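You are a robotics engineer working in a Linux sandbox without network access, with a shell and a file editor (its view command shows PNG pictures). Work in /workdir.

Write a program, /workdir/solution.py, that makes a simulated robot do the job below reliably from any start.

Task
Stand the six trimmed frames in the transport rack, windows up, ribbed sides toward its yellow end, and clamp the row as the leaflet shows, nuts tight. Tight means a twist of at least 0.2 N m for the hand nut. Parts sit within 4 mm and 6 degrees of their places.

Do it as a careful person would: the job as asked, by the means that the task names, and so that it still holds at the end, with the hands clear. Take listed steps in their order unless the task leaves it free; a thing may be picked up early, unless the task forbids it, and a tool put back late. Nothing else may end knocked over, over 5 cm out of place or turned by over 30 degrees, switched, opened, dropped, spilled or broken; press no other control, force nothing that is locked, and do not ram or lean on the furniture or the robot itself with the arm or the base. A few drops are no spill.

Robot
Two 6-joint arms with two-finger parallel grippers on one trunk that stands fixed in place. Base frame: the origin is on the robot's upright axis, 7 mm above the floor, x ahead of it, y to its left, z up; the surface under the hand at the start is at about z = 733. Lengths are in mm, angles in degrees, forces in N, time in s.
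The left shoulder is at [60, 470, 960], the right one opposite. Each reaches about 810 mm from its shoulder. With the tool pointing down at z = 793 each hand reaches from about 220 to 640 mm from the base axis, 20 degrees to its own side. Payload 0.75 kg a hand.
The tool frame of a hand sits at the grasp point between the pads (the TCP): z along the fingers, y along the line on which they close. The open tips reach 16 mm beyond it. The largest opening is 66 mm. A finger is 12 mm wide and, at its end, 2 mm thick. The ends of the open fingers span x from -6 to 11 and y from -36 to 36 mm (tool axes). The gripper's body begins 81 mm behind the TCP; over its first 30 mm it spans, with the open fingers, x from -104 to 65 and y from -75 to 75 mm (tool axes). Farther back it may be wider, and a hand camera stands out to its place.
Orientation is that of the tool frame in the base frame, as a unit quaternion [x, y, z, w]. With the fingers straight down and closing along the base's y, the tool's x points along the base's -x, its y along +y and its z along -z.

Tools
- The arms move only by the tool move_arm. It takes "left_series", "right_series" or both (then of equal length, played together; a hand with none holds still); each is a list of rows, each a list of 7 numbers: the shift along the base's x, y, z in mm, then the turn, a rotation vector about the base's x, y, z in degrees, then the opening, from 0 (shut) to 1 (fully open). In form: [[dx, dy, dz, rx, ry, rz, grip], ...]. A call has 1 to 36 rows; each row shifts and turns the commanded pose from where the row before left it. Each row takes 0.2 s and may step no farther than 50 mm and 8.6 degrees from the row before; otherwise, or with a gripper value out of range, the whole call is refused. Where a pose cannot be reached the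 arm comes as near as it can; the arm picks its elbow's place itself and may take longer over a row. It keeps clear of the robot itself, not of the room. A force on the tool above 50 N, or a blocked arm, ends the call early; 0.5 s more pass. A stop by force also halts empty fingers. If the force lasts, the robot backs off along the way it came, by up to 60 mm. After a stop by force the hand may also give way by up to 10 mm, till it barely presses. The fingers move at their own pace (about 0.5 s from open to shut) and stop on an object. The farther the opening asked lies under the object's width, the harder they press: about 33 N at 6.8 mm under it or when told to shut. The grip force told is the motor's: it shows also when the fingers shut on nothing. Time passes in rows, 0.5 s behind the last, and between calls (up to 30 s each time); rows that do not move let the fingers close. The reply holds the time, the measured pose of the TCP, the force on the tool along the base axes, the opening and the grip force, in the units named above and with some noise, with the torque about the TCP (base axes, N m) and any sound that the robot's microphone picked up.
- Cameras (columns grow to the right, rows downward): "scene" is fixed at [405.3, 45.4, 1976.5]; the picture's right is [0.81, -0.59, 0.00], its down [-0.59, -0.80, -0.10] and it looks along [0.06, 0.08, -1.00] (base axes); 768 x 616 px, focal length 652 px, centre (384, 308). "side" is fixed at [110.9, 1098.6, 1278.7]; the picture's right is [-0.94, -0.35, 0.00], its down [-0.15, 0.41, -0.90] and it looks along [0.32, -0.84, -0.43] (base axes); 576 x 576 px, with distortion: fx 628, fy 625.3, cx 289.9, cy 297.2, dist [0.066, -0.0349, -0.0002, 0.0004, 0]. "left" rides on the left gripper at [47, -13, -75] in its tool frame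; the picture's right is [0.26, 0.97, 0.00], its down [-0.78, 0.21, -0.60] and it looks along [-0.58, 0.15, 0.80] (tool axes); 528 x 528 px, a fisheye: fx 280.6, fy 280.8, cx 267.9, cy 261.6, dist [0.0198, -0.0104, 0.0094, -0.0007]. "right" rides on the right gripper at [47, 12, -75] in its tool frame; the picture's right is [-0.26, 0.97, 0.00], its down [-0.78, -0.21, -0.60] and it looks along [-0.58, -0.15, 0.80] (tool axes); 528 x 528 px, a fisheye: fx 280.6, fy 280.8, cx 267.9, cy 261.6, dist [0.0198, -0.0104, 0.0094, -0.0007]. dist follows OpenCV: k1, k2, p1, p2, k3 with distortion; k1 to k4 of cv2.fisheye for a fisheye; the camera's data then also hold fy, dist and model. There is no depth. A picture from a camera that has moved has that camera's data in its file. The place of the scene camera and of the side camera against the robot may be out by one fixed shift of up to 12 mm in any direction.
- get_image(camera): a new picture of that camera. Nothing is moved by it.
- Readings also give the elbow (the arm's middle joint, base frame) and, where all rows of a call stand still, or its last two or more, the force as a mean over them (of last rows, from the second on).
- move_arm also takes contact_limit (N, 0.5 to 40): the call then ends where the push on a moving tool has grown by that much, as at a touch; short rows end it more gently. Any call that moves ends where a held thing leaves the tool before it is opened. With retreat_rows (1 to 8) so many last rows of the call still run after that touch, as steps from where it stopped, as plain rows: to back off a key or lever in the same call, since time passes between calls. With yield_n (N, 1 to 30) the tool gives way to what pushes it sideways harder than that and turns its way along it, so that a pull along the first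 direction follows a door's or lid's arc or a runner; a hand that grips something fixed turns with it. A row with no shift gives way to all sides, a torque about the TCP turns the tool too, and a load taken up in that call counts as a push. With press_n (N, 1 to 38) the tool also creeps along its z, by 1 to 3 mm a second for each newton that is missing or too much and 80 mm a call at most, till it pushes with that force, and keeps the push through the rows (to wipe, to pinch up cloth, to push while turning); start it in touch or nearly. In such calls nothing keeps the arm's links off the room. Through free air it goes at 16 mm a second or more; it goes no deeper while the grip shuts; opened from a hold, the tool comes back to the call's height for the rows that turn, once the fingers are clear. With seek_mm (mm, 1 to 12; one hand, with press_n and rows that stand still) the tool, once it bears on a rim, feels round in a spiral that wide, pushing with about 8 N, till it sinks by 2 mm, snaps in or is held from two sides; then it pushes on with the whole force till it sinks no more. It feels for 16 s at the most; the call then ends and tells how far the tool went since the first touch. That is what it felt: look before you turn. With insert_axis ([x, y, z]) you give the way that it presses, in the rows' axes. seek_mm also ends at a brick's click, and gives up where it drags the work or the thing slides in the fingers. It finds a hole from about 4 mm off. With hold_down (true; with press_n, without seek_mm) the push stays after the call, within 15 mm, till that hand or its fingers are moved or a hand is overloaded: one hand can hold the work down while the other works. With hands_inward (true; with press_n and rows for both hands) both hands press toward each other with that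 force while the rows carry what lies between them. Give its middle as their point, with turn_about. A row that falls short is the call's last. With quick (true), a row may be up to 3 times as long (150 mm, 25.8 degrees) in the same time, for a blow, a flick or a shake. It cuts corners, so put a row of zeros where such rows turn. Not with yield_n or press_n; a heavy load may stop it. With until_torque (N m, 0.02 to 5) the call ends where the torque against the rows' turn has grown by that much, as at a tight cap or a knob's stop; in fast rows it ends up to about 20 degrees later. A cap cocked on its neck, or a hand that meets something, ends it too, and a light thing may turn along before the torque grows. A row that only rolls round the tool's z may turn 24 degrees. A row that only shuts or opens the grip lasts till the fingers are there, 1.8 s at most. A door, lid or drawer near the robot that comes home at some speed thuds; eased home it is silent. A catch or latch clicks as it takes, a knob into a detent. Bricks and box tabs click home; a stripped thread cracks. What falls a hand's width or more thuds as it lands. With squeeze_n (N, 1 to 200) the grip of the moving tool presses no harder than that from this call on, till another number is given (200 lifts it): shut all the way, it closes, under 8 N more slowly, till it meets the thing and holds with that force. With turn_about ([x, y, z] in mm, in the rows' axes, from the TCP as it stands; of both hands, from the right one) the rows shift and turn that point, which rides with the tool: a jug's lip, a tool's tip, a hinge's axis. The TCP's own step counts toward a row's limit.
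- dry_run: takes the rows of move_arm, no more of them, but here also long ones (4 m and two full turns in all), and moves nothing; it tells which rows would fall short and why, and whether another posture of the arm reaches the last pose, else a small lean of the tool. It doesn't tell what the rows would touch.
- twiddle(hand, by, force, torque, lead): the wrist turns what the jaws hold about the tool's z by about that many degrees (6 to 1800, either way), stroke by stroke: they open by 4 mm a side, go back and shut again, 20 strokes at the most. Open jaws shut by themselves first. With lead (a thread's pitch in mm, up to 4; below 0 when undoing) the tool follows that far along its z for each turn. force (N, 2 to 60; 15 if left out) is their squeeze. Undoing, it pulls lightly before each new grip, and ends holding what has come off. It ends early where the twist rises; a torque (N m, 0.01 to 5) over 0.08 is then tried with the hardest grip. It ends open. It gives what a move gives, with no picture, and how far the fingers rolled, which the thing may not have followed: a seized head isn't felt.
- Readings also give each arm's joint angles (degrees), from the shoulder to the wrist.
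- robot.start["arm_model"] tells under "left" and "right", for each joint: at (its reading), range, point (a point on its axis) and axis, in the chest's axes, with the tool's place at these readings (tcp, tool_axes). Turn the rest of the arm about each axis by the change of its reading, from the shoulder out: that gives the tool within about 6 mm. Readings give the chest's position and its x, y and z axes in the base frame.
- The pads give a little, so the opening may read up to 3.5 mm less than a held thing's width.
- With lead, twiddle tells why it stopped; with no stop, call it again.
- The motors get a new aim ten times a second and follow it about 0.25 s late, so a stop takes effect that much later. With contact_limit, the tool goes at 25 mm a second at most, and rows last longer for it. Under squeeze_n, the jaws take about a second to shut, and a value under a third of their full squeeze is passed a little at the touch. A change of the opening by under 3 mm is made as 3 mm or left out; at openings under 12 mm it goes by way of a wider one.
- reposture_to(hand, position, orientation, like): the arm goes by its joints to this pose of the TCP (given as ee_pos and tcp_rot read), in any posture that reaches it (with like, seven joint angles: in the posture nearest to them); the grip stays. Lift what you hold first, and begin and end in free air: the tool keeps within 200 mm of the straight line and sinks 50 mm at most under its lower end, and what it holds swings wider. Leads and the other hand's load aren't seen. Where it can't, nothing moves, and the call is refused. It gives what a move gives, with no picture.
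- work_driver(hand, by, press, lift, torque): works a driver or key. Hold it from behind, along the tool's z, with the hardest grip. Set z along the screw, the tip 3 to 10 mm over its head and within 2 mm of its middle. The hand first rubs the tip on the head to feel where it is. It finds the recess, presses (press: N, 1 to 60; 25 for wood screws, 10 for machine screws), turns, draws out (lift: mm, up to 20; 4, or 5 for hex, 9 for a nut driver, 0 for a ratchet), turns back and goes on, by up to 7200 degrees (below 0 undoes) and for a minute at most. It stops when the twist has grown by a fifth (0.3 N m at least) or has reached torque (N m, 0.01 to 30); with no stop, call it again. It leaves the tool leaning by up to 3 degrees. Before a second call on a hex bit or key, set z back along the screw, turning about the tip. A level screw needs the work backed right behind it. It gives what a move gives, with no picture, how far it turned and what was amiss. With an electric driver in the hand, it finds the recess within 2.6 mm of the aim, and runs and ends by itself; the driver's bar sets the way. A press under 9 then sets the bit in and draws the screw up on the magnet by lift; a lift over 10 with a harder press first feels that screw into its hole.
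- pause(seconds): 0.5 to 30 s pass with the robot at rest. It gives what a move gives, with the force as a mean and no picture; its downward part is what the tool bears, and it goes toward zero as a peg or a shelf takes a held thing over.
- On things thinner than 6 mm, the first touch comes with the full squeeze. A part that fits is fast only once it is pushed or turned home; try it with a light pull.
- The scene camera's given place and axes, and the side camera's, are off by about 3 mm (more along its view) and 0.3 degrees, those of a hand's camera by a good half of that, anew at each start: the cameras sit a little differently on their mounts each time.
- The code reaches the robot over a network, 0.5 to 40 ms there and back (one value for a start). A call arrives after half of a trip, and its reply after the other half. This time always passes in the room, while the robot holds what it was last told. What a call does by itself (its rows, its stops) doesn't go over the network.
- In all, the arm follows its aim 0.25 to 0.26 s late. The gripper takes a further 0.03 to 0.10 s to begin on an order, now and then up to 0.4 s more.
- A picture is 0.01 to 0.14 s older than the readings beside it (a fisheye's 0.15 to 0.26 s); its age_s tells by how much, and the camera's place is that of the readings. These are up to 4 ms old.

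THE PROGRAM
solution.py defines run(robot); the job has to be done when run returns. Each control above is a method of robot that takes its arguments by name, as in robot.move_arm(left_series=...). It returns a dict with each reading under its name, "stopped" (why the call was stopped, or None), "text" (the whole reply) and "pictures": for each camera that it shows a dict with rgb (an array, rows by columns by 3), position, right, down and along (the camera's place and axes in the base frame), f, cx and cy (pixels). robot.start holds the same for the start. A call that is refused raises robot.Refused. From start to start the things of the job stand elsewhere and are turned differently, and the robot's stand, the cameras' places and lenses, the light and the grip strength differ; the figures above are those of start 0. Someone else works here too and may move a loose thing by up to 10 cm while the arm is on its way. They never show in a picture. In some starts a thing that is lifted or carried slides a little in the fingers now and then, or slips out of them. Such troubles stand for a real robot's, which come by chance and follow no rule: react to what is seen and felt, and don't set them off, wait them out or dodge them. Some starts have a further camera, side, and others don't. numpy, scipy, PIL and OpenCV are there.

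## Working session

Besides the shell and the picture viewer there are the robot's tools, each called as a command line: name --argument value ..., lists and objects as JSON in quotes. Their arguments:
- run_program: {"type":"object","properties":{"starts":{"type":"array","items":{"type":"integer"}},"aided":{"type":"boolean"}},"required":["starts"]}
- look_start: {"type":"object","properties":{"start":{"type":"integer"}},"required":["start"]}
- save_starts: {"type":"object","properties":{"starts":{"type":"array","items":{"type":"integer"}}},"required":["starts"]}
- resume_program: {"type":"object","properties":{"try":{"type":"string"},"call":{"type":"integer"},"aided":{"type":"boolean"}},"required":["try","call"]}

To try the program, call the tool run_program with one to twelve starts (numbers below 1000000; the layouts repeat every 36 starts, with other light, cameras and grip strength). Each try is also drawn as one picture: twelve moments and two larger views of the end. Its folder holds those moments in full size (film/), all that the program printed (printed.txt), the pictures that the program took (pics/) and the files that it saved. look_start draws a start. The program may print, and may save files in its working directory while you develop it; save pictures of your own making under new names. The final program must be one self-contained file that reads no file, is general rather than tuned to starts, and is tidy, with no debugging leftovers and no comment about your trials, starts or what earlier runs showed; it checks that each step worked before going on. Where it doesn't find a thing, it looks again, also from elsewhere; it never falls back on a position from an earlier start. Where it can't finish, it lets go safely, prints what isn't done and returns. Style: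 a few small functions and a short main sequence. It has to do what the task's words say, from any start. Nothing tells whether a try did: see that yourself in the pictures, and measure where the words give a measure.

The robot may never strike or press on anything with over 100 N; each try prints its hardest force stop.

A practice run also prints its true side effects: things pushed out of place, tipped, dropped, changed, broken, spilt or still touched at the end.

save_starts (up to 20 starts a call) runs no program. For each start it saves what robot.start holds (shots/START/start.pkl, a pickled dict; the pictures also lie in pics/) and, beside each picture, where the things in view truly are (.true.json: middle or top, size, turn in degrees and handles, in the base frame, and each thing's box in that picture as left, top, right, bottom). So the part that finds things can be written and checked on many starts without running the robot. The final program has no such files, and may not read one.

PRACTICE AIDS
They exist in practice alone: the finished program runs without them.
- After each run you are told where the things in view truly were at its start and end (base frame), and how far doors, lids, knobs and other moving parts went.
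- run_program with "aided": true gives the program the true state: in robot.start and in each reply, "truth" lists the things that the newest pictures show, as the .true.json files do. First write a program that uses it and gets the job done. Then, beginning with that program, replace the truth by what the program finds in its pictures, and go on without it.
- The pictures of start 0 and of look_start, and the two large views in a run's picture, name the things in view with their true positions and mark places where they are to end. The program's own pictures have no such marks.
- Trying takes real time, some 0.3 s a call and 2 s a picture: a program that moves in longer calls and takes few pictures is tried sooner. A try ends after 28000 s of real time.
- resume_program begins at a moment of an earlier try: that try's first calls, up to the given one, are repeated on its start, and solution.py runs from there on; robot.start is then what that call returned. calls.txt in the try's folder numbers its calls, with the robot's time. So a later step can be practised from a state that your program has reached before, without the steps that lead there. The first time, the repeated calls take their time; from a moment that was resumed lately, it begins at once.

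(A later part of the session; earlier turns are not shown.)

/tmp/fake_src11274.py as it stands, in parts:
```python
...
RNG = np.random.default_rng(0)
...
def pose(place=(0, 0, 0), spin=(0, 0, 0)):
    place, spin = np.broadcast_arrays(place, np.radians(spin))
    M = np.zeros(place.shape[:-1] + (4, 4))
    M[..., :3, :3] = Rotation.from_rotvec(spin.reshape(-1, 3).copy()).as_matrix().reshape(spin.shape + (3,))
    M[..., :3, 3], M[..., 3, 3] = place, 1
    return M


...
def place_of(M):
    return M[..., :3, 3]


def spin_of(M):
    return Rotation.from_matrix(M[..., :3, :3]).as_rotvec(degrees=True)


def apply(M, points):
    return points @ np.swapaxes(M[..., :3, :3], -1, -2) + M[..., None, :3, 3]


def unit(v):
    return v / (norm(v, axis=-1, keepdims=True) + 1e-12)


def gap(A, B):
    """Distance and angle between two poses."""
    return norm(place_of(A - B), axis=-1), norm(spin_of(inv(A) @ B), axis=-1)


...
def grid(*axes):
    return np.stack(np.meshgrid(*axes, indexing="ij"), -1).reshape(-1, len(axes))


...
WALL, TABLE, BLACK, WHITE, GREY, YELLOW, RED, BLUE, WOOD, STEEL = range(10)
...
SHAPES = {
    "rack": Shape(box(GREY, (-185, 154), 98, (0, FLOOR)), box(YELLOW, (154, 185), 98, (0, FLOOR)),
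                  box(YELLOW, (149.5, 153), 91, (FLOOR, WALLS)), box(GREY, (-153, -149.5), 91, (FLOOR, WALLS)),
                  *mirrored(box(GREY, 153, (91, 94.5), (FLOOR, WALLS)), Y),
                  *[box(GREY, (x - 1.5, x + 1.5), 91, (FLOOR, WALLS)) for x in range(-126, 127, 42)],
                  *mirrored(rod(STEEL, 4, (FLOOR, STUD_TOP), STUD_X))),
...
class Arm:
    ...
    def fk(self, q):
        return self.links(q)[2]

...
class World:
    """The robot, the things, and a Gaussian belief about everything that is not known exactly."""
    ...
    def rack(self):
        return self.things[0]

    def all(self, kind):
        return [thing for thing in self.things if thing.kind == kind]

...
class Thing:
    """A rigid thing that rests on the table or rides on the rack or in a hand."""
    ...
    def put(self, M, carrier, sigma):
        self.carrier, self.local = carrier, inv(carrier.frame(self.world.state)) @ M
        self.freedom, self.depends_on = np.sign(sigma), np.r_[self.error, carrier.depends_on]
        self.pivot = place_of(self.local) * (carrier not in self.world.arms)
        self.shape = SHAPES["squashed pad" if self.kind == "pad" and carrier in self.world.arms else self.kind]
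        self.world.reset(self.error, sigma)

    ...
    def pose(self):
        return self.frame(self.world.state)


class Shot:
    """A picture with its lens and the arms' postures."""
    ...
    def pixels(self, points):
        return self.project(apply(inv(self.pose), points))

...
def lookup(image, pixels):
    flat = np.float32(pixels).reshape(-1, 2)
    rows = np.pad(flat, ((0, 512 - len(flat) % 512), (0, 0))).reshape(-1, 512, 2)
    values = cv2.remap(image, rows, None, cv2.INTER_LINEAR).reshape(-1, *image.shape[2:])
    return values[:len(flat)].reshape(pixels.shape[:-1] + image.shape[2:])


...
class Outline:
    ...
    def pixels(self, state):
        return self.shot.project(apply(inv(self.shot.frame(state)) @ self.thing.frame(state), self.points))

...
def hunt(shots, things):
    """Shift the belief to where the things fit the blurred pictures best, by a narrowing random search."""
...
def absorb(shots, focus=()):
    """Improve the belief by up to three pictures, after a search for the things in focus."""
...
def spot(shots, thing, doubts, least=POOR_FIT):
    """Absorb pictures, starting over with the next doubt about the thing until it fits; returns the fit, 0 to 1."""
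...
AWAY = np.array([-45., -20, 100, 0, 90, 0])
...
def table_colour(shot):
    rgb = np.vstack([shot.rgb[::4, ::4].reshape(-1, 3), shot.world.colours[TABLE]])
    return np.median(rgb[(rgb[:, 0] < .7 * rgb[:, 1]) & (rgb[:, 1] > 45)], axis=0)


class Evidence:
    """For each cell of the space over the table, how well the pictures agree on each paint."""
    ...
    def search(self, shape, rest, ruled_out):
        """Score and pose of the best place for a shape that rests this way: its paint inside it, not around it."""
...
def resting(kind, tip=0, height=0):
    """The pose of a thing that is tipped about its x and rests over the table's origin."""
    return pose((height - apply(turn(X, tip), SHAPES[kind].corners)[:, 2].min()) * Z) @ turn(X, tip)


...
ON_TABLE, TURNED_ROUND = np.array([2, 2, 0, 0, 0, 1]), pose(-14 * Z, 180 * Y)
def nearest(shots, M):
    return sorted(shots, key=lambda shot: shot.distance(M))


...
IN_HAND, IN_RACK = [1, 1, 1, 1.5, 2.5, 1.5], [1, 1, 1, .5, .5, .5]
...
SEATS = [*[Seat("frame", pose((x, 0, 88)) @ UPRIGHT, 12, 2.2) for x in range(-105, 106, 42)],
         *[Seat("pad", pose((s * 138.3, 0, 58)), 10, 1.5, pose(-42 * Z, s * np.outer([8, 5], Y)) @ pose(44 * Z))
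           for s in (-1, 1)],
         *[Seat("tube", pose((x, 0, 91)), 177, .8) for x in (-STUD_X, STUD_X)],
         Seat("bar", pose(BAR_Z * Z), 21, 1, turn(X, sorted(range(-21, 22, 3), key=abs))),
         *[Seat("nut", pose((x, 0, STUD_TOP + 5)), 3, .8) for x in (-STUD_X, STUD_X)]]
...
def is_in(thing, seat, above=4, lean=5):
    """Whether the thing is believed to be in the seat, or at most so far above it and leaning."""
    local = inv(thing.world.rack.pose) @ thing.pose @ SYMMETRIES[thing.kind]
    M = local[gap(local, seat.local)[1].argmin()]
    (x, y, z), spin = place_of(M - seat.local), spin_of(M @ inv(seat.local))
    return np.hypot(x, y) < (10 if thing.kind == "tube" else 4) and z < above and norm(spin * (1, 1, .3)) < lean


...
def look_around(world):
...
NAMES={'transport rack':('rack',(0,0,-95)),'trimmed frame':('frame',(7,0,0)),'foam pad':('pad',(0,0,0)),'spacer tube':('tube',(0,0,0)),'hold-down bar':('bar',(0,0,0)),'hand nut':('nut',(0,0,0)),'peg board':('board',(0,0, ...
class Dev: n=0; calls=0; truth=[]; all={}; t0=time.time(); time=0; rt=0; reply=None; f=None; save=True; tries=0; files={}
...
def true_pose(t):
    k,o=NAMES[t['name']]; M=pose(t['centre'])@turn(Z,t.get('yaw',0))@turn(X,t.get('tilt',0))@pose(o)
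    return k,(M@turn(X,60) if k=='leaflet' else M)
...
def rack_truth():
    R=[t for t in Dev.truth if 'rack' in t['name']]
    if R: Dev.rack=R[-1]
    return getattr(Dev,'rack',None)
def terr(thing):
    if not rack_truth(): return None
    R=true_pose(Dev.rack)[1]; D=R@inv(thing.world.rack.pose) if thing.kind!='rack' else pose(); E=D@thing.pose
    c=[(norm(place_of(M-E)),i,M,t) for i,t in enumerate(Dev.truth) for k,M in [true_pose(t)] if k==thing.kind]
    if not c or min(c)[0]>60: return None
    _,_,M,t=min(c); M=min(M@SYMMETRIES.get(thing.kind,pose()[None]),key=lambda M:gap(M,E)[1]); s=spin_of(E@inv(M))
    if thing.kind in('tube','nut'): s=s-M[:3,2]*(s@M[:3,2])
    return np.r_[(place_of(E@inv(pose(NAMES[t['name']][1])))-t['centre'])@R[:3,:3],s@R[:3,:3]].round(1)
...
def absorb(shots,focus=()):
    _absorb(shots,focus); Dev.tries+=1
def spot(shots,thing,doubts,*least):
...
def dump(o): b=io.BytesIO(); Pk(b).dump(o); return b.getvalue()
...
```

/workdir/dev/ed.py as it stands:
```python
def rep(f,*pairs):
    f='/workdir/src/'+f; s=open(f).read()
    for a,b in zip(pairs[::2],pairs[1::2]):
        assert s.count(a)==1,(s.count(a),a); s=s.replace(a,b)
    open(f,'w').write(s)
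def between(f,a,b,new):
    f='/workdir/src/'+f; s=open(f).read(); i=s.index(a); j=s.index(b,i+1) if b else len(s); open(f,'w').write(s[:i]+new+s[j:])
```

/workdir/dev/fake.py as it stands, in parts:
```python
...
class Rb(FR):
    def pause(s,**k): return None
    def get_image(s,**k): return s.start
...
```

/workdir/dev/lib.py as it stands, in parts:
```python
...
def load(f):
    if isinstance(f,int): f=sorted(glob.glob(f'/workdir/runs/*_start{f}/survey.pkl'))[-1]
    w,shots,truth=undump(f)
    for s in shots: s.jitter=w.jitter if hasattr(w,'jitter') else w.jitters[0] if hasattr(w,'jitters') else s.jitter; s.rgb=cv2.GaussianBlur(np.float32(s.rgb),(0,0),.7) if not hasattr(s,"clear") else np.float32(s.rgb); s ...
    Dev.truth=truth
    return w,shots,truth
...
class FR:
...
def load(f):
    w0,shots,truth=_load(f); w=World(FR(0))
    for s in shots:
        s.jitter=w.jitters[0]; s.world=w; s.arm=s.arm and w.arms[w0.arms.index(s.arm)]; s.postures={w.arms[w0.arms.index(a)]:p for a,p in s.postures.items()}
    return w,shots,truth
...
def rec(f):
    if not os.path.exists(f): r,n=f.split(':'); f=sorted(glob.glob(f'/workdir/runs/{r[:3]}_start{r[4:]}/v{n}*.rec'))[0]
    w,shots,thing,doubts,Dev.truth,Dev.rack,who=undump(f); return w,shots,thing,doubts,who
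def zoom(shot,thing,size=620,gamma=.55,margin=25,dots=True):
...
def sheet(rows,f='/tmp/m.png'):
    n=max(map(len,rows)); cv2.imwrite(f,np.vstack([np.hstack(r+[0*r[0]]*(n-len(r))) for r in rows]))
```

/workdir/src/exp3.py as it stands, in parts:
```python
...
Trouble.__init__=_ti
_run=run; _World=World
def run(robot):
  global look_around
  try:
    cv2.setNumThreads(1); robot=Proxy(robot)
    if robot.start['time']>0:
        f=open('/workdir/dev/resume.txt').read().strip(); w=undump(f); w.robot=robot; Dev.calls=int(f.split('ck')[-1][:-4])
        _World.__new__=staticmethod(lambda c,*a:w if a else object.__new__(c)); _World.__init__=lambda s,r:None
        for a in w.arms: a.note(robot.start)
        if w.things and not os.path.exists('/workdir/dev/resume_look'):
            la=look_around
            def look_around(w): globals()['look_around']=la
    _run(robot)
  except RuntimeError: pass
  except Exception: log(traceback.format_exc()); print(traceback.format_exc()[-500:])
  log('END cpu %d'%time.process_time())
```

View /tmp/m1.png

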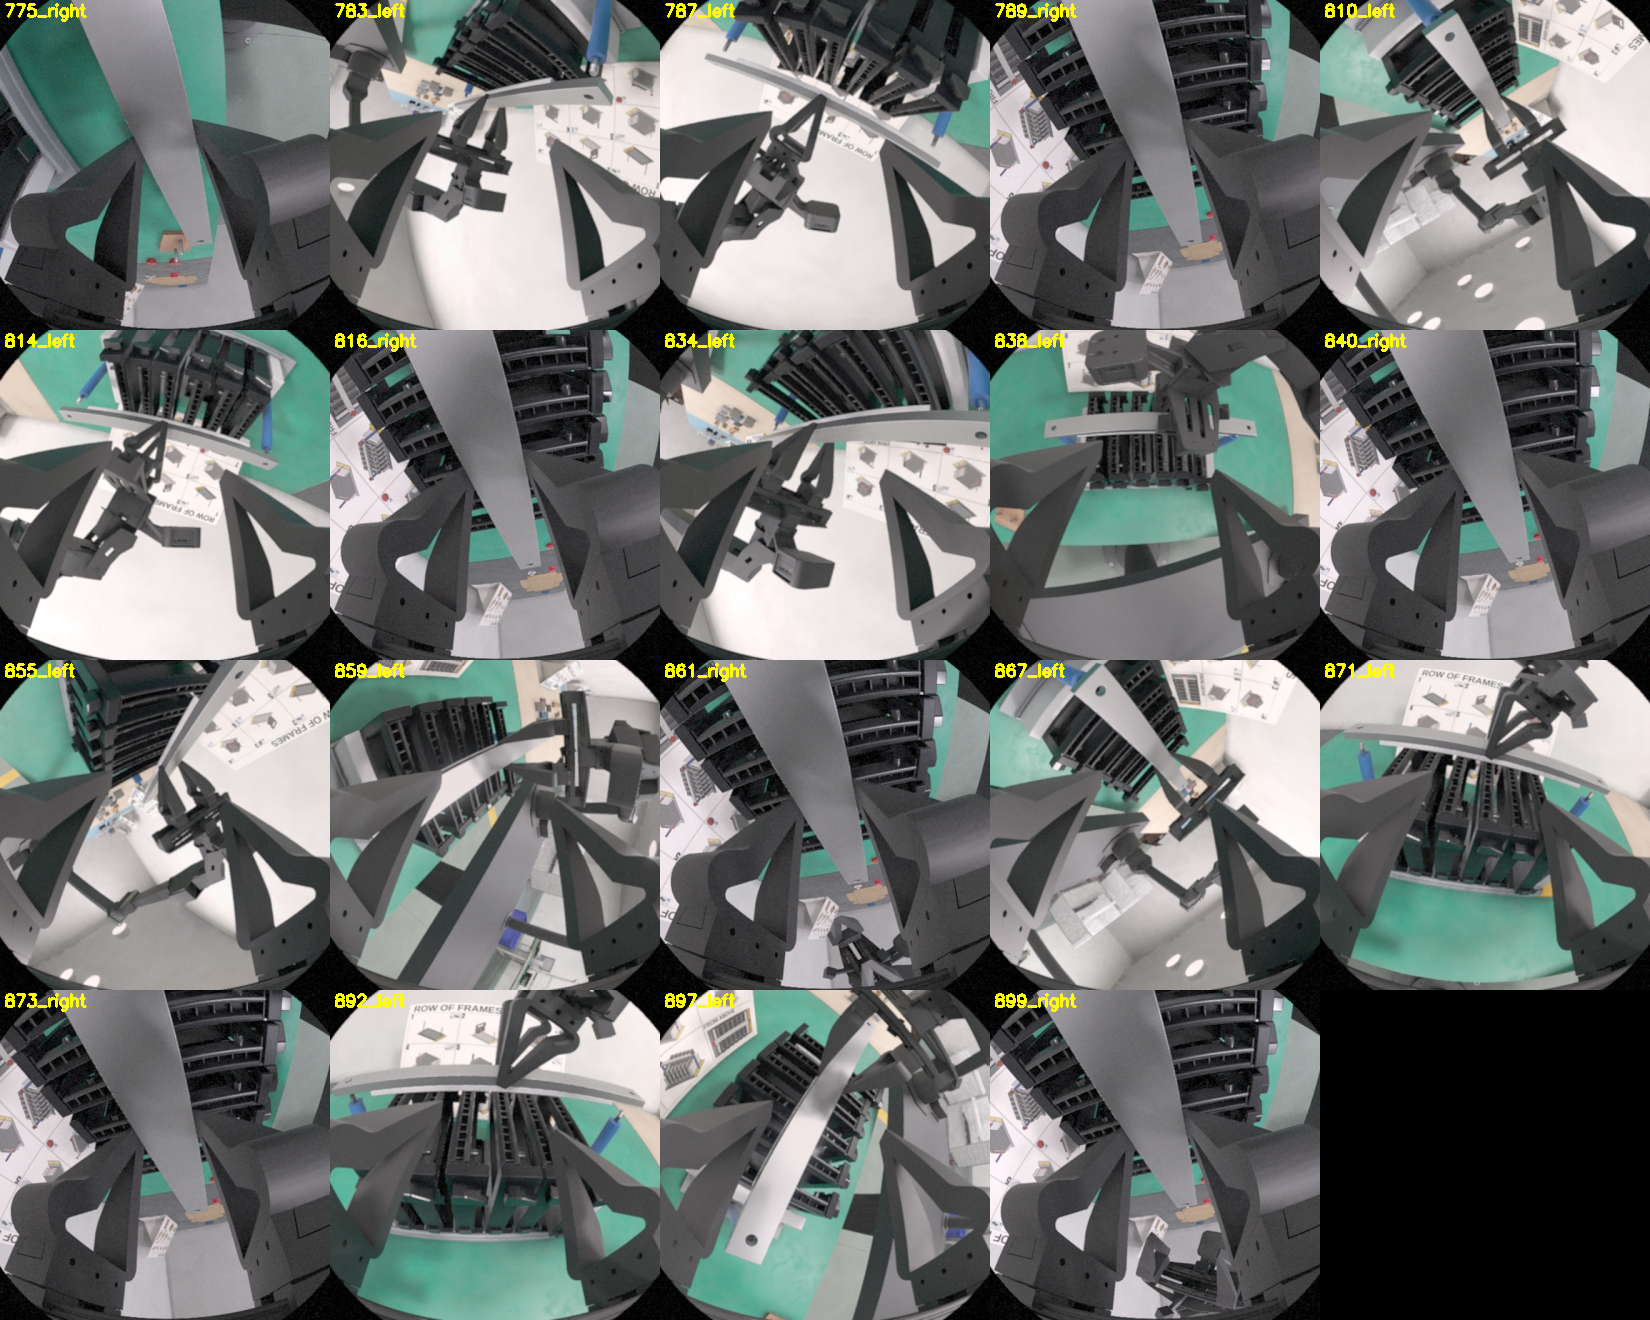

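View /tmp/m.png

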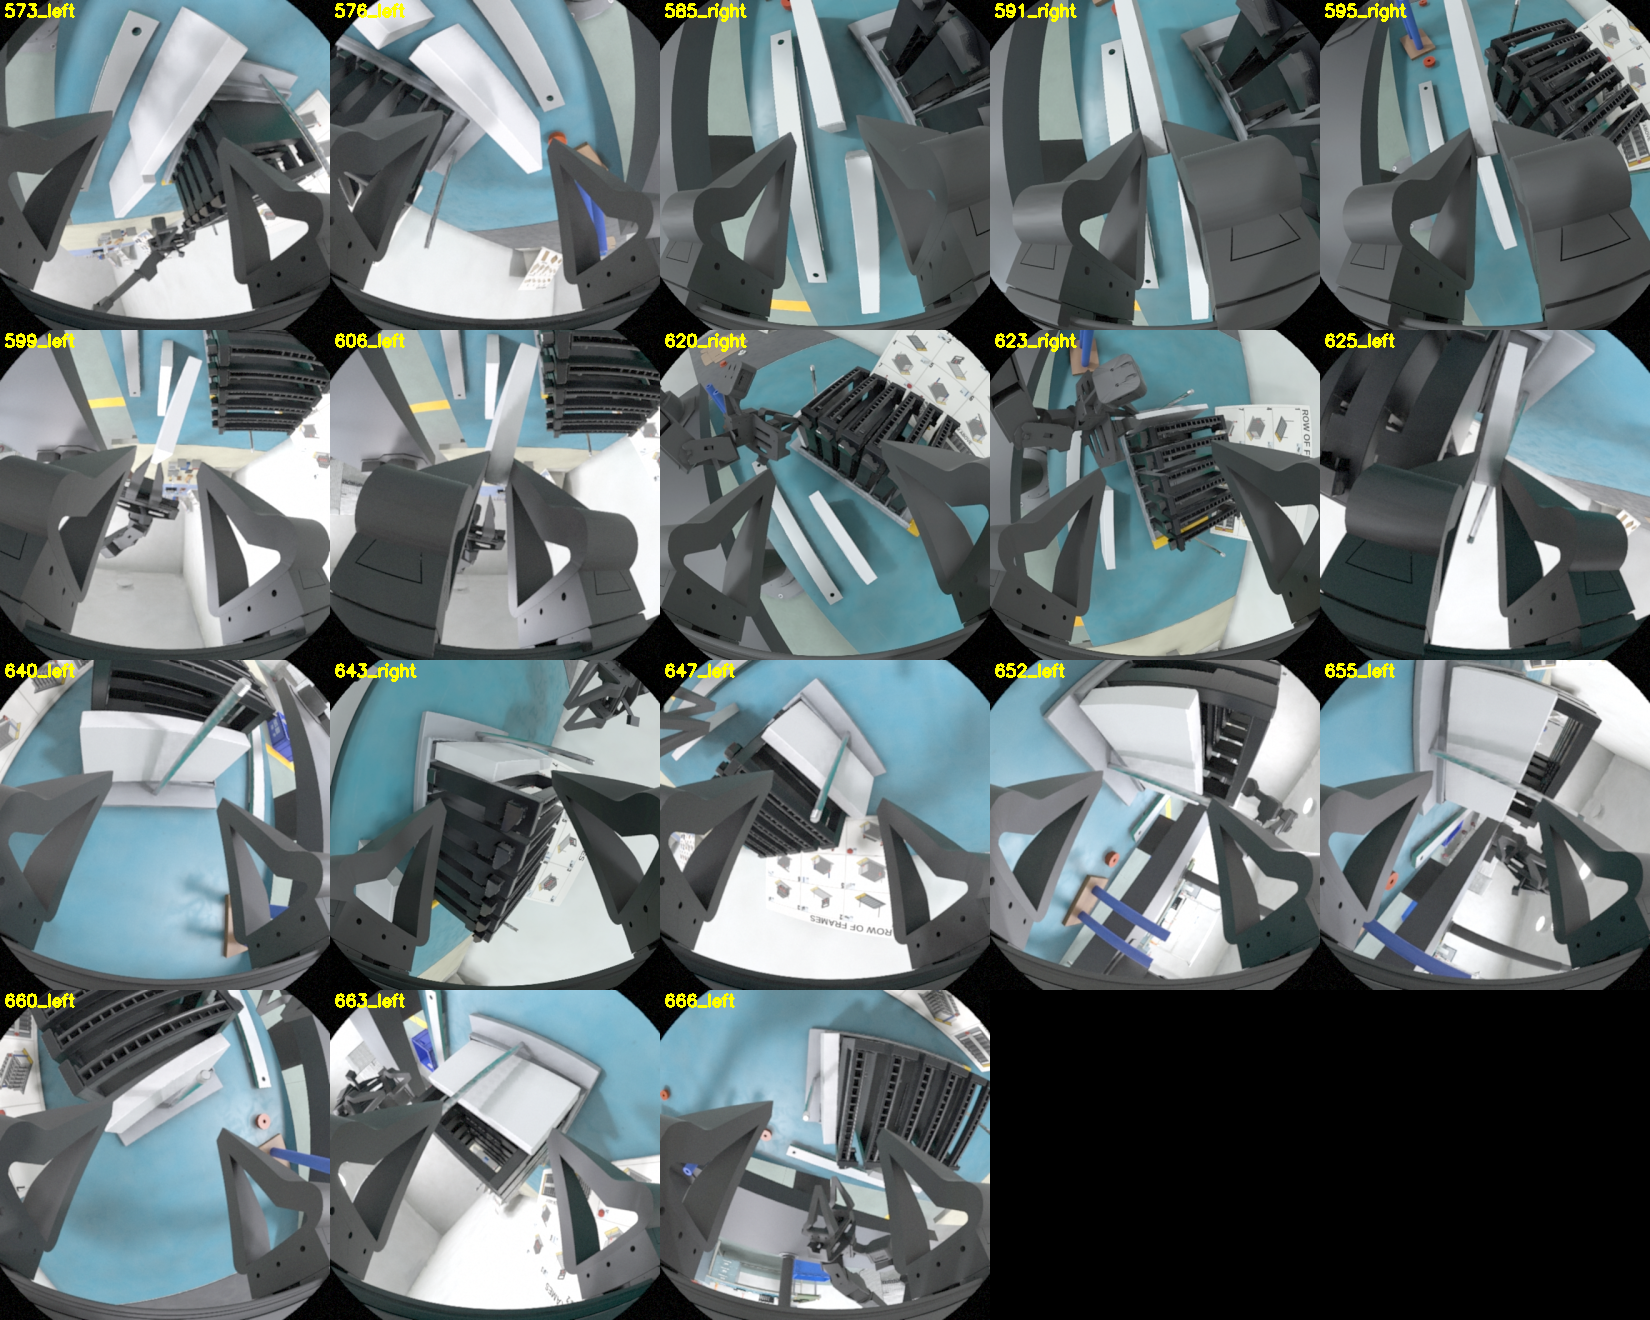

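```bash
cd /workdir && cat > dev/pm.py <<'E'
import sys,glob,os
r,a,b=sys.argv[1],int(sys.argv[2]),int(sys.argv[3])
P=sorted((int(os.path.basename(f).split('_')[0]),os.path.basename(f)[:-4]) for f in glob.glob(f'/workdir/runs/{r}/pics/*.png')); P=[p for p in P if p[0]>0]; k=0; t0=0
for l in open(f'/workdir/runs/{r}/calls.txt'):
    w=l.split()
    if not w[0].isdigit(): continue
    cur=P[min(k,len(P)-1)]
    if a<=cur[0]<=b and w[3]!='pause': print(w[0]+':'+('['+cur[1]+']' if w[3]=='get_image' else '%.1f'%(float(w[1])-t0)+('' if w[3]=='move_arm' else w[3])),end=' ')
    k+=w[3]=='get_image'; t0=float(w[1])
print()
E
python3 dev/pm.py 032_start414 720 790; python3 dev/pm.py 032_start419 274 306; python3 dev/pm.py 032_start426 560 640; python3 dev/pm.py 032_start413 100 127; python3 dev/pm.py 032_start421 940 989;  python3 dev/pm.py 032_start423 420 459
cd src && PYTHONPATH=../dev python3 - <<'E'
from ed import *
rep('exp3.py', """    if robot.start['time']>0:
        f=""", """    if robot.start['time']>0 and open('/workdir/dev/resume.txt').read().strip()=='truth': globals()['get_bearings']=bearings_true
    elif robot.start['time']>0:
        f=""", "_run=run; _World=World", """def bearings_true(w,shots):
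    w.colours[TABLE]=table_colour(shots[0]); th=sorted([true_pose(t) for t in Dev.all.values()],key=lambda p:p[0]!='rack'); R=th[0][1]
    w.state[w.height]=R[2,3]-740; w.rack_home=place_of(R)
    for k,M in th:
        if any(t.kind==k and gap(t.pose,M)[0]<10 for t in w.things): continue
        t=Thing(w,k,M,ON_TABLE)
        for s in SEATS:
            if s.kind==k and is_in(t,s): t.put(M,w.rack,IN_RACK); t.seat=s
    spot(shots[:1],w.rack,[(1,1)])
    for arm in w.arms:
        own=[s for s in nearest(shots,R) if s.arm is arm]; hunt(own,w.things)
        for s in own: absorb([s])
_run=run; _World=World""")
E
```

```text
661:2.5 663:[721_left] 665:[723_right] 666:8.8 667:1.1 668:1.1 669:1.2 670:1.1 671:1.1 672:2.2 673:1.5 674:5.7 675:1.4 676:1.5 677:5.8 678:3.1 679:3.1 680:2.8 681:3.1 682:3.1 683:3.1 684:1.6 685:1.5 686:2.9 687:2.3 688:3.1 689:1.6 691:[750_right] 692:2.3 693:3.6 694:1.3 696:[755_right] 697:7.6 698:4.8 699:2.1 701:[760_right] 702:5.4 704:[763_left] 705:7.0 706:4.4 707:2.0 708:3.6 710:[769_right] 711:2.0 712:1.5 713:1.5 714:3.2 716:[775_right] 717:2.7 718:2.0 719:3.3 720:1.7 721:4.7 723:[783_left] 724:2.3 725:4.5 727:[787_left] 729:[789_right] 
238:[274_left] 239:6.6 240:6.5 241:2.5 242:5.2 243:3.1 245:[282_left] 246:2.2 247:1.2 248:1.1 249:0.9 250:0.9 251:0.9 252:0.9 253:1.1 254:2.1 255:1.6 256:1.9 257:1.5 258:5.1 259:5.3 260:1.5 262:[300_right] 263:3.1 264:2.6 265:1.5 267:[306_right] 
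498:6.4 499:1.1 500:1.1 501:1.1 502:1.2 503:1.1 504:1.7 505:7.1 506:1.3 507:1.3 508:1.6 509:2.9 510:3.4 511:1.5 513:[564_right] 514:3.1 515:3.6 516:1.1 518:[569_right] 519:8.7 520:1.8 522:[573_left] 523:3.3 525:[576_left] 526:5.2 527:1.2 528:5.3 529:2.6 530:3.1 531:1.1 533:[585_right] 534:2.4 535:2.3 536:1.5 537:2.9 539:[591_right] 540:3.9 541:2.9 543:[595_right] 544:2.0 545:4.2 547:[599_left] 548:2.3 549:2.5 550:1.5 551:1.5 552:2.9 554:[606_left] 555:5.4 556:11.8 557:7.8 558:2.5 559:2.3 560:1.3 561:1.5 562:1.5 563:1.6 564:5.3 565:1.5 567:[620_right] 568:3.5 570:[623_right] 572:[625_left] 573:5.4 574:1.1 575:2.1 576:1.3 577:1.5 578:1.5 579:3.0 580:2.8 581:1.3 582:4.9 583:2.6 584:1.5 586:[640_left] 
83:2.2 84:5.0 85:1.7 87:[105_right] 89:[107_left] 90:4.8 91:1.1 92:1.2 93:1.1 94:1.1 95:1.2 96:1.1 97:1.7 98:1.6 99:1.5 100:3.2 101:2.3 102:3.1 103:1.3 104:1.6 106:[127_left] 
876:4.8 877:1.7 878:1.9 880:[942_left] 882:[944_right] 883:8.0 884:1.1 885:1.1 886:1.1 887:1.1 888:1.7 889:0.9 890:0.7reposture_to 891:0.7reposture_to 892:2.2 893:1.5 894:5.8 895:5.8 897:[959_left] 898:3.5 900:[962_left] 902:[964_right] 903:3.9 905:[967_left] 906:1.5 907:3.8 909:[971_left] 911:[973_right] 912:5.4 914:[976_left] 915:3.1 916:1.5 918:[981_left] 920:[983_right] 921:3.1 922:2.9 923:4.4 924:6.1 926:[989_scene] 
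370:6.0 371:1.1 372:1.2 373:1.2 374:1.1 375:1.2 376:1.9 377:1.4 378:1.5 379:2.4 380:3.5 381:1.6 383:[429_left] 384:5.3 385:4.2 386:2.9 387:2.6 389:[435_right] 390:11.0 391:1.3 393:[439_right] 394:3.5 396:[442_right] 397:7.7 398:6.0 399:2.4 401:[448_right] 402:2.1 403:1.6 404:1.5 405:2.7 406:0.8reposture_to 407:0.7reposture_to 408:1.6 409:5.0 410:1.1 412:[459_scene] 
```

```bash
cd /workdir && cat > dev/probe.py <<'E'
def run(robot):
    print(robot.start['text'][:0], {k:robot.start[k] for k in ('left_ee_pos','left_opening','right_ee_pos','right_opening','stopped')})
    robot.pause(seconds=1)
    seen={}
    for c in ('scene','left','right'):
        r=robot.get_image(camera=c)
        for t in r.get('truth',[]):
            if t.get('tilt',0) not in (0,90) : seen[tuple(t['centre'])]=(t['name'],t['centre'],t.get('yaw'),t.get('tilt'))
    print(*seen.values(),sep='\n')
E
cp dev/probe.py solution.py
```

```text
(no output)
```

resume_program --try "032_start419" --call 254 --aided true

```text
start 419: the program ran to its end; ended at 484 s after 4 calls; force stops 0; side effects: row frame is still touched; picture: runs/033_start419/film.png
truly, at the start (base frame, mm): transport rack middle [540.0, -116.0, 826.0], turned -99.0 degrees; trimmed frame middle [561.0, 137.0, 806.0], turned -10.0 degrees; trimmed frame middle [595.0, 203.0, 806.0], turned 160.0 degrees; trimmed frame middle [590.0, 275.0, 806.0], turned -13.0 degrees; trimmed frame middle [576.0, 344.0, 806.0], turned 169.0 degrees; trimmed frame middle [295.0, -419.0, 749.0], turned -94.0 degrees; trimmed frame middle [517.0, -514.0, 749.0], turned 76.0 degrees; foam pad middle [380.0, 38.0, 776.0], turned -17.0 degrees; spacer tube middle [392.0, 329.0, 819.0], turned -104.0 degrees;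 foam pad middle [364.0, -175.0, 776.0], turned 1.0 degrees; spacer tube middle [377.0, 271.0, 819.0], turned -104.0 degrees; hold-down bar middle [310.0, -8.0, 739.0], turned -103.0 degrees; hand nut middle [622.0, 438.0, 739.0], turned -138.0 degrees; hand nut middle [424.0, 167.0, 739.0], turned -113.0 degrees; red knob middle [600.0, 766.0, 741.0], turned -103.0 degrees; brown sample box left front ear middle [579.0, 951.0, 732.0], turned to -0.0 degrees (shut 90.0, open 0.0)
truly, at the end (base frame, mm): transport rack middle [540.0, -116.0, 826.0], turned -99.0 degrees; trimmed frame middle [551.0, -12.0, 819.0], turned -9.0 degrees; trimmed frame middle [545.0, -53.0, 819.0], turned -9.0 degrees; trimmed frame middle [291.0, 18.0, 822.0], turned -103.0 degrees; trimmed frame middle [576.0, 344.0, 806.0], turned 169.0 degrees; trimmed frame middle [295.0, -419.0, 749.0], turned -94.0 degrees; trimmed frame middle [517.0, -514.0, 749.0], turned 76.0 degrees; foam pad middle [380.0, 38.0, 776.0], turned -17.0 degrees; spacer tube middle [392.0, 329.0, 819.0], turned -104.0 degrees; foam pad middle [364.0, -175.0, 776.0], turned 1.0 degrees; spacer tube middle [377.0, 271.0, 819.0], turned -104.0 degrees; hold-down bar middle [310.0, -8.0, 739.0], turned -103.0 degrees; hand nut middle [622.0, 438.0, 739.0], turned -138.0 degrees; hand nut middle [424.0, 167.0, 739.0], turned -113.0 degrees; peg board middle [384.0, 300.0, 751.0], turned -104.0 degrees; spacer block middle [286.0, -904.0, 757.0], turned -103.0 degrees
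truly, parts that move: brown sample box left front ear turns from 90 (shut) to 0 (open) degrees: -0 at the start, -0 to -0 on the way, -0 at the end
 {'left_ee_pos': [294.4, 9.5, 885.4], 'left_opening': 15.1, 'right_ee_pos': [252.5, -664.9, 1118.7], 'right_opening': 65.9, 'stopped': None}
('trimmed frame', [291.0, 18.0, 822.0], -103.0, 93)
```

save_starts --starts '[408,413,414,415,418,419,421,423,424,426]'

```text
shots/408: start.pkl, pics/000_scene.true.json, pics/000_right.true.json, pics/000_left.true.json, pics/000_side.true.json
shots/413: start.pkl, pics/000_scene.true.json, pics/000_right.true.json, pics/000_left.true.json, pics/000_side.true.json
shots/414: start.pkl, pics/000_scene.true.json, pics/000_right.true.json, pics/000_left.true.json, pics/000_side.true.json
shots/415: start.pkl, pics/000_scene.true.json, pics/000_right.true.json, pics/000_left.true.json, pics/000_side.true.json
shots/418: start.pkl, pics/000_scene.true.json, pics/000_right.true.json, pics/000_left.true.json, pics/000_side.true.json
shots/419: start.pkl, pics/000_scene.true.json, pics/000_right.true.json, pics/000_left.true.json, pics/000_side.true.json
shots/421: start.pkl, pics/000_scene.true.json, pics/000_right.true.json, pics/000_left.true.json, pics/000_side.true.json
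shots/423: start.pkl, pics/000_scene.true.json, pics/000_right.true.json, pics/000_left.true.json, pics/000_side.true.json
shots/424: start.pkl, pics/000_scene.true.json, pics/000_right.true.json, pics/000_left.true.json, pics/000_side.true.json
shots/426: start.pkl, pics/000_scene.true.json, pics/000_right.true.json, pics/000_left.true.json, pics/000_side.true.json
```

```bash
cd /workdir; ls dev; cat src/exp2.py src/exp4.py; ls runs/*/survey.pkl | wc -l
```

```text
a.txt
b.txt
ba.py
ba_005_start0.pkl
ba_005_start4.pkl
ba_005_start9.pkl
base0.py
boxfit.py
boxposes.pkl
calib.pkl
carve.py
carve0.npz
carve1.npz
carve2.py
chain.py
chain.sh
ed.py
exp_nut.py
fake.py
fake.txt
fake0.txt
fake1.txt
fing.py
fing2.py
fit1.py
fit_bar.pkl
fit_frame.pkl
fit_nut.pkl
fit_pad.pkl
fit_rack.pkl
fit_tube.pkl
fr.py
fr2.py
fr3.py
geo.py
gk.py
kfit.py
kfit2.py
kin.py
kin_005_start0_off+sag+play.pkl
kin_005_start0_off+sag.pkl
kin_005_start0_off.pkl
kin_005_start4_off+sag+play.pkl
kin_005_start4_off+sag.pkl
kin_005_start4_off.pkl
kin_005_start9_off+sag+play.pkl
kin_005_start9_off+sag.pkl
kin_005_start9_off.pkl
kposes9.pkl
lg.sh
lib.py
looks.txt
m.png
m2.png
meas.py
meas2.py
meas3.py
mont.py
nuttrack.py
ov.sh
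pm.py
poses_005_start0.pkl
poses_005_start4.pkl
poses_005_start9.pkl
pq.py
probe.py
prof.py
ps.py
racktrack.py
res.py
res2.py
resume.txt
rv.py
rv2.py
scene9.pkl
sh.sh
summ.py
summ.txt
t.py
t10.py
t11.py
t12.py
t13.py
t14.py
t15.py
t2.py
t3.py
t4.py
t5.py
t6.py
t7.py
t8.py
t9.py
track.py
undef.py
vis0.bak
vis0.py
def run(robot):
  try:
    robot=Proxy(robot); world=World(robot)
    for arm in world.arms: arm.resync()
    shots=survey(world)
    for s in shots: s.rgb=np.uint8(s.rgb); log(s.arm and s.postures[s.arm][0],place_of(s.pose))
    world.robot=None; pickle.dump(dump((world,shots,list(Dev.all.values()))),open('survey.pkl','wb'))
  except Exception: log(traceback.format_exc()); print(traceback.format_exc()[-800:])

def lay(world,kind,way):
    t=[t for t in world.all(kind) if not t.seat][0]; examine(t); h=min(takes_of(t).values(),key=first); take(t,h); arm=h.arm
    global resting
    r=resting; resting=lambda k,*a:r(k,*way)
    P=stopovers(t,15000); resting=r
    wh,c,hs,T=draw_holds(t,[hold_of(arm)],raised(P,70))
    for k in np.argsort(c):
        if Space(arm).clearance(arm.ik(T[k]))>5: break
    go(arm,T[k]); log('LAY',t.pose.round(1).tolist()); expect_fallen(arm); arm.held=None; arm.grip(50); travel(arm,AWAY)
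_fill=fill
def fill(w,s):
    if s.kind=='pad' and not hasattr(Dev,'laid'):
        Dev.laid=1; lay(w,'pad',(70,0,Y)); lay(w,'tube',(70,)); raise Trouble('laid')
    if s.kind=='bar': raise RuntimeError
    _fill(w,s)
14
```

```bash
cd /workdir && cat >> dev/lib.py <<'E'
def pics_survey(run):
    """world and shots of the first survey of a run, and the truth"""
    st=int(run.split('start')[1]); w=World(FR(0)); F=[f for f in sorted(glob.glob(f'/workdir/runs/{run}/pics/*.png'),key=lambda f:int(os.path.basename(f).split('_')[0])) if not os.path.basename(f).startswith('000')][:21]
    D=[dict(json.load(open(f[:-3]+'json')),rgb=cv2.imread(f)[:,:,::-1]) for f in F]
    def rd(k):
        o={}
        for a,d in zip(w.arms,D[k:k+2]):
            M=pose(d['position'],spin_of(np.transpose([d['right'],d['down'],d['along']])))@inv(a.mount) if k else a.fk(AWAY)
            o.update({a.name+'_ee_pos':place_of(M),a.name+'_tcp_rot':Rotation.from_matrix(M[:3,:3]).as_quat(),a.name+'_opening':66,a.name+'_ft_torque':[0,0,0]})
        return o
    class Rb:
        k=0
        def pause(s,**k): return rd(s.k and (s.k-1)//2*2+1)
        def get_image(s,camera): s.k+=1; return {'pictures':{camera:D[s.k-1]}}
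    w.robot=Rb(); shots=[Shot(w)]+[Shot(w,a) for _ in range(10) for a in w.arms]; th={}
    for f in glob.glob(f'/workdir/shots/{st}/pics/*.true.json'):
        for t in json.load(open(f))['things']:
            if t['name'] in NAMES and abs(t['centre'][1])<750: th[t['name'],tuple(t['centre'])]=t
    Dev.truth=list(th.values())
    return w,shots,Dev.truth
def errs(w): return ' '.join('%s%s'%(t.kind[:2],'?' if terr(t) is None else '%d/%d'%(norm(terr(t)[:3]),norm(terr(t)[3:])*(t.kind in('frame','rack','bar','pad')))) for t in w.things)
E
cat > dev/sv.py <<'E'
exec(open('/workdir/dev/lib.py').read())
for r in sys.argv[1:]:
    w,shots,truth=pics_survey(r); survey=lambda w:shots; RNG=np.random.default_rng(int(os.environ.get('SEED',0))); t0=time.time()
    try: look_around(w); m=''
    except Trouble as e: m=str(e)
    print(r,errs(w),m,'%.0fs'%(time.time()-t0),flush=True)
    w.robot=None; pickle.dump((w,shots,truth),open('/tmp/sv_%s.pkl'%r,'wb')) if os.environ.get('KEEP') else 0
E
(for s in 0 1 2; do SEED=$s KEEP=1 python3 dev/sv.py 032_start419; done) & (for s in 0; do python3 dev/sv.py 032_start414 032_start426 032_start418; done); wait
```

```text
032_start414 ra3/0 le? ba1/0 pa1/0 pa1/0 bo? nu2/0 nu1/0 tu0/0 tu1/0 fr2/0 fr2/0 fr0/0 fr1/0 fr1/0 fr2/0  50s
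032_start419 ra7/0 ba? pa2/0 pa2/0 bo? nu3/0 nu6/0 tu5/0 tu5/0 fr3/0 fr3/0 fr5/0 fr4/0 fr3/0 fr4/0 a leaflet is not to be seen 62s
032_start426 ra7/0 ba? pa0/0 pa1/0 bo3/0 nu4/0 nu1/0 le28/0 tu3/0 tu3/0 fr1/0 fr2/0 fr1/0 fr2/0 fr2/0 fr2/0  53s
032_start419 ra8/0 le? pa2/0 pa1/0 bo? nu3/0 nu6/0 tu5/0 tu5/0 ba? fr3/0 fr3/0 fr4/0 fr5/0 fr3/0 fr4/0  52s
032_start418 ra7/0 le? pa1/0 pa1/0 bo2/0 nu1/0 nu2/0 ba1/0 tu2/0 tu2/0 fr1/0 fr0/0 fr2/0 fr1/0 fr1/0 fr1/0  50s
032_start419 ra8/0 le? pa2/0 pa1/0 bo? nu3/0 nu6/0 tu5/0 tu5/0 ba? fr3/0 fr3/0 fr4/0 fr5/0 fr3/0 fr4/0  56s
```

```bash
cd /workdir && cat > /tmp/a.py <<'E'
exec(open('/workdir/dev/lib.py').read())
w,shots,Dev.truth=pickle.load(open('/tmp/sv_032_start419.pkl','rb'))
bar=w.all('bar')[0]; print(place_of(bar.pose),spin_of(bar.pose)); T=[true_pose(t)[1] for t in Dev.truth if 'bar' in t['name']][0]; D=w.rack.pose@inv(true_pose(rack_truth())[1]); T=D@T; M0=bar.pose
w.things.remove(bar); print('found',_try_out(shots,'bar',M0)[:2],'true',_try_out(shots,'bar',T)[:2])
ev=Evidence(shots)
for k in range(4):
    s,M=ev.search(SHAPES['bar'],resting('bar'),[]); print(s,place_of(M),spin_of(M))
b=Thing(w,'bar',_try_out(shots,'bar',T)[2],ON_TABLE)
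V=ev.value.reshape(*ev.COUNT,-1)[:,:,0,WHITE]; im=cv2.cvtColor(np.uint8((V.clip(-.3,1)+.3)*190),8)[::-1,::-1]; im=cv2.resize(im,(1500,890),interpolation=0)[390:]
z=[zoom(s,b,500) for s in nearest(shots,T)[:6]]
cv2.imwrite('/tmp/m.png',np.vstack([im,np.hstack(z[:3]),np.hstack(z[3:])]))
E
python3 /tmp/a.py
```

```text
[ 850.11 -225.84  738.19] [ 0.   -0.   79.32]
found (np.float64(4.1999999999999975), np.float64(0.31958762886597936)) true (np.float64(392.19999999999993), np.float64(0.9089692101740294))
0.6221417 [ 853.09 -227.01  738.19] [  -0.     -0.   -100.87]
0.61729115 [ 853.12 -228.08  738.19] [ 0.    0.   79.85]
0.6134325 [ 852.62 -227.2   738.19] [  -0.     -0.   -101.04]
0.62128335 [ 854.03 -227.43  738.19] [  -0.     -0.   -100.55]
```

View /tmp/m.png

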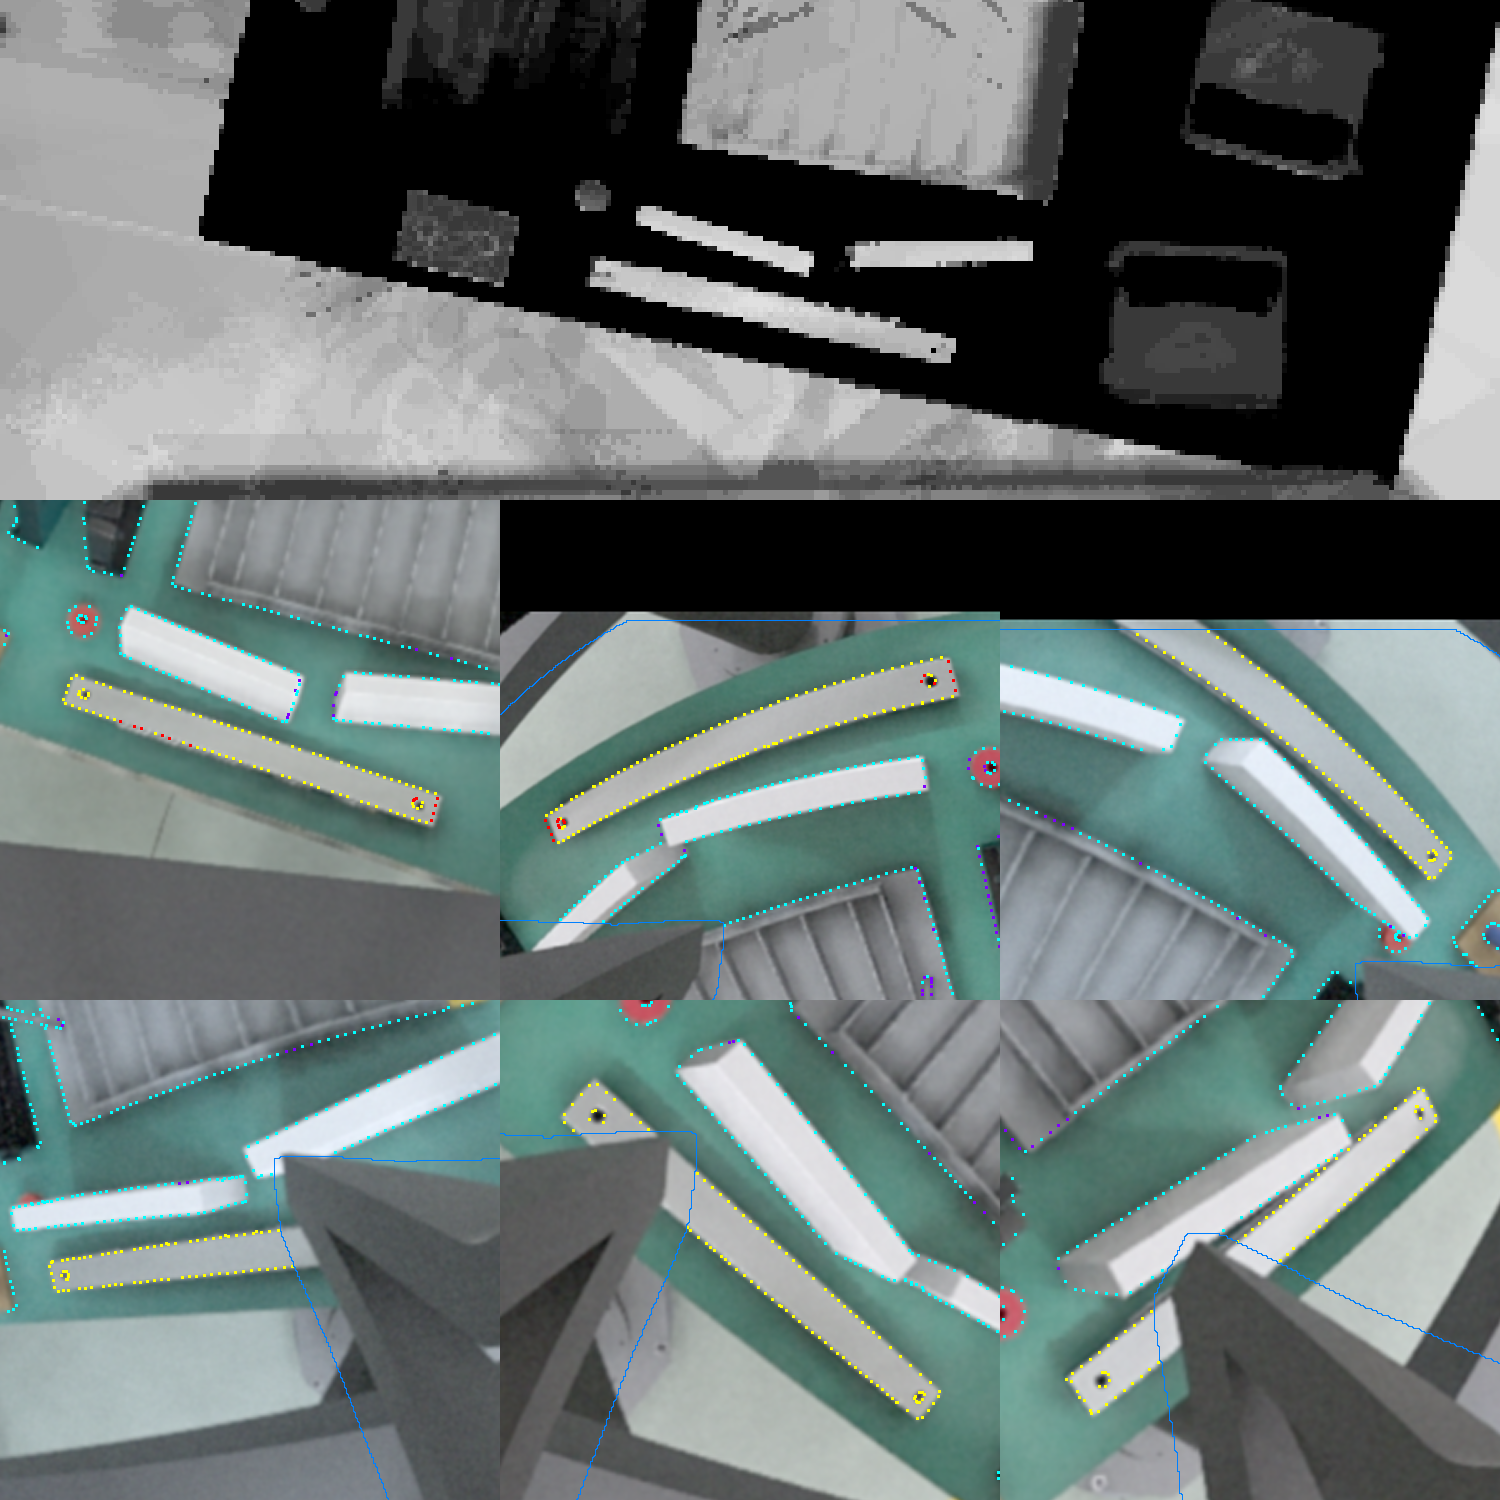

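```bash
cd /workdir && ls shots | sort -n | tr '\n' ' '; echo; for r in runs/*; do n=$(ls $r/pics 2>/dev/null | grep -c png); [ -f $r/pics/006_scene.png ] && [ $n -gt 24 ] && echo -n "$(basename $r) "; done
```

```text
0 1 2 3 4 5 6 7 8 9 10 11 12 13 14 15 16 17 18 19 20 21 22 23 24 25 26 27 28 29 30 31 32 33 34 35 36 73 110 147 184 221 258 295 332 369 408 413 414 415 418 419 421 423 424 426 
025_start0 025_start2 025_start5 025_start9 026_start0 026_start1 026_start11 026_start2 026_start29 026_start5 026_start7 026_start9 027_start0 027_start1 027_start11 027_start14 027_start15 027_start2 027_start5 027_start6 027_start7 027_start9 028_start14 028_start15 028_start2 028_start21 028_start26 028_start29 028_start32 028_start6 028_start8 028_start9 031_start75 031_start76 031_start80 031_start82 031_start85 031_start87 031_start88 031_start96 031_start98 032_start408 032_start413 032_start414 032_start415 032_start418 032_start419 032_start421 032_start423 032_start424 032_start426 
```

save_starts --starts '[75,76,80,82,85,87,88,92,96,98]'

```text
shots/75: start.pkl, pics/000_scene.true.json, pics/000_right.true.json, pics/000_left.true.json, pics/000_side.true.json
shots/76: start.pkl, pics/000_scene.true.json, pics/000_right.true.json, pics/000_left.true.json, pics/000_side.true.json
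shots/80: start.pkl, pics/000_scene.true.json, pics/000_right.true.json, pics/000_left.true.json, pics/000_side.true.json
shots/82: start.pkl, pics/000_scene.true.json, pics/000_right.true.json, pics/000_left.true.json, pics/000_side.true.json
shots/85: start.pkl, pics/000_scene.true.json, pics/000_right.true.json, pics/000_left.true.json, pics/000_side.true.json
shots/87: start.pkl, pics/000_scene.true.json, pics/000_right.true.json, pics/000_left.true.json, pics/000_side.true.json
shots/88: start.pkl, pics/000_scene.true.json, pics/000_right.true.json, pics/000_left.true.json, pics/000_side.true.json
shots/92: start.pkl, pics/000_scene.true.json, pics/000_right.true.json, pics/000_left.true.json, pics/000_side.true.json
shots/96: start.pkl, pics/000_scene.true.json, pics/000_right.true.json, pics/000_left.true.json, pics/000_side.true.json
shots/98: start.pkl, pics/000_scene.true.json, pics/000_right.true.json, pics/000_left.true.json, pics/000_side.true.json
```

```bash
cd /workdir && cat > /tmp/a.py <<'E'
exec(open('/workdir/dev/lib.py').read())
# rectified views of the frame's top bar: from ribbed side and from above
import random
random.seed(1)
F=glob.glob('/workdir/runs/031_start8[02]/v*.rec'); A=[];B=[]
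for f in F:
    w,shots,t,d,who=rec(f)
    if t.kind!='frame': continue
    _spot(shots,t,d)
    for s in shots:
        e=place_of(inv(t.pose)@s.pose)
        for x in(-55,55):
            v=e-(x,67,0)
            if lookup(s.clear,s.pixels(apply(t.pose,np.array([[x,67,5.]]))))[0]==0: continue
            if unit(v)[2]>.85:
                P=grid(np.arange(85,45,-.1),np.arange(x-25,x+25,.1)); P=np.c_[P[:,1],P[:,0],0*P[:,0]+8]; A.append((norm(v)*(2-unit(v)[2])**3,x,lookup(s.rgb,s.pixels(apply(t.pose,P))).reshape(400,500,3),v))
            if v[1]>0 and abs(unit(v)[2])<.25 and unit(v)[1]>.75:
                P=grid(np.arange(20,-20,-.1),np.arange(x-25,x+25,.1)); P=np.c_[P[:,1],0*P[:,0]+66,P[:,0]]; B.append((norm(v),x,lookup(s.rgb,s.pixels(apply(t.pose,P))).reshape(400,500,3),v))
rows=[]
for L in A,B:
    for x in(-55,55):
        r=[]
        for _,_,im,v in sorted([l for l in L if l[1]==x],key=first)[:3]:
            im=np.uint8(255*(im[:,:,::-1]/255)**.45).copy(); im[::100]=(0,255,255); im[:,50::100]=(0,255,255); cv2.putText(im,str(v.round()),(5,20),0,.6,(0,0,255),2); r.append(im)
        if r: rows.append(r)
sheet(rows)
E
timeout 570 python3 /tmp/a.py
```

```text
(no output)
```

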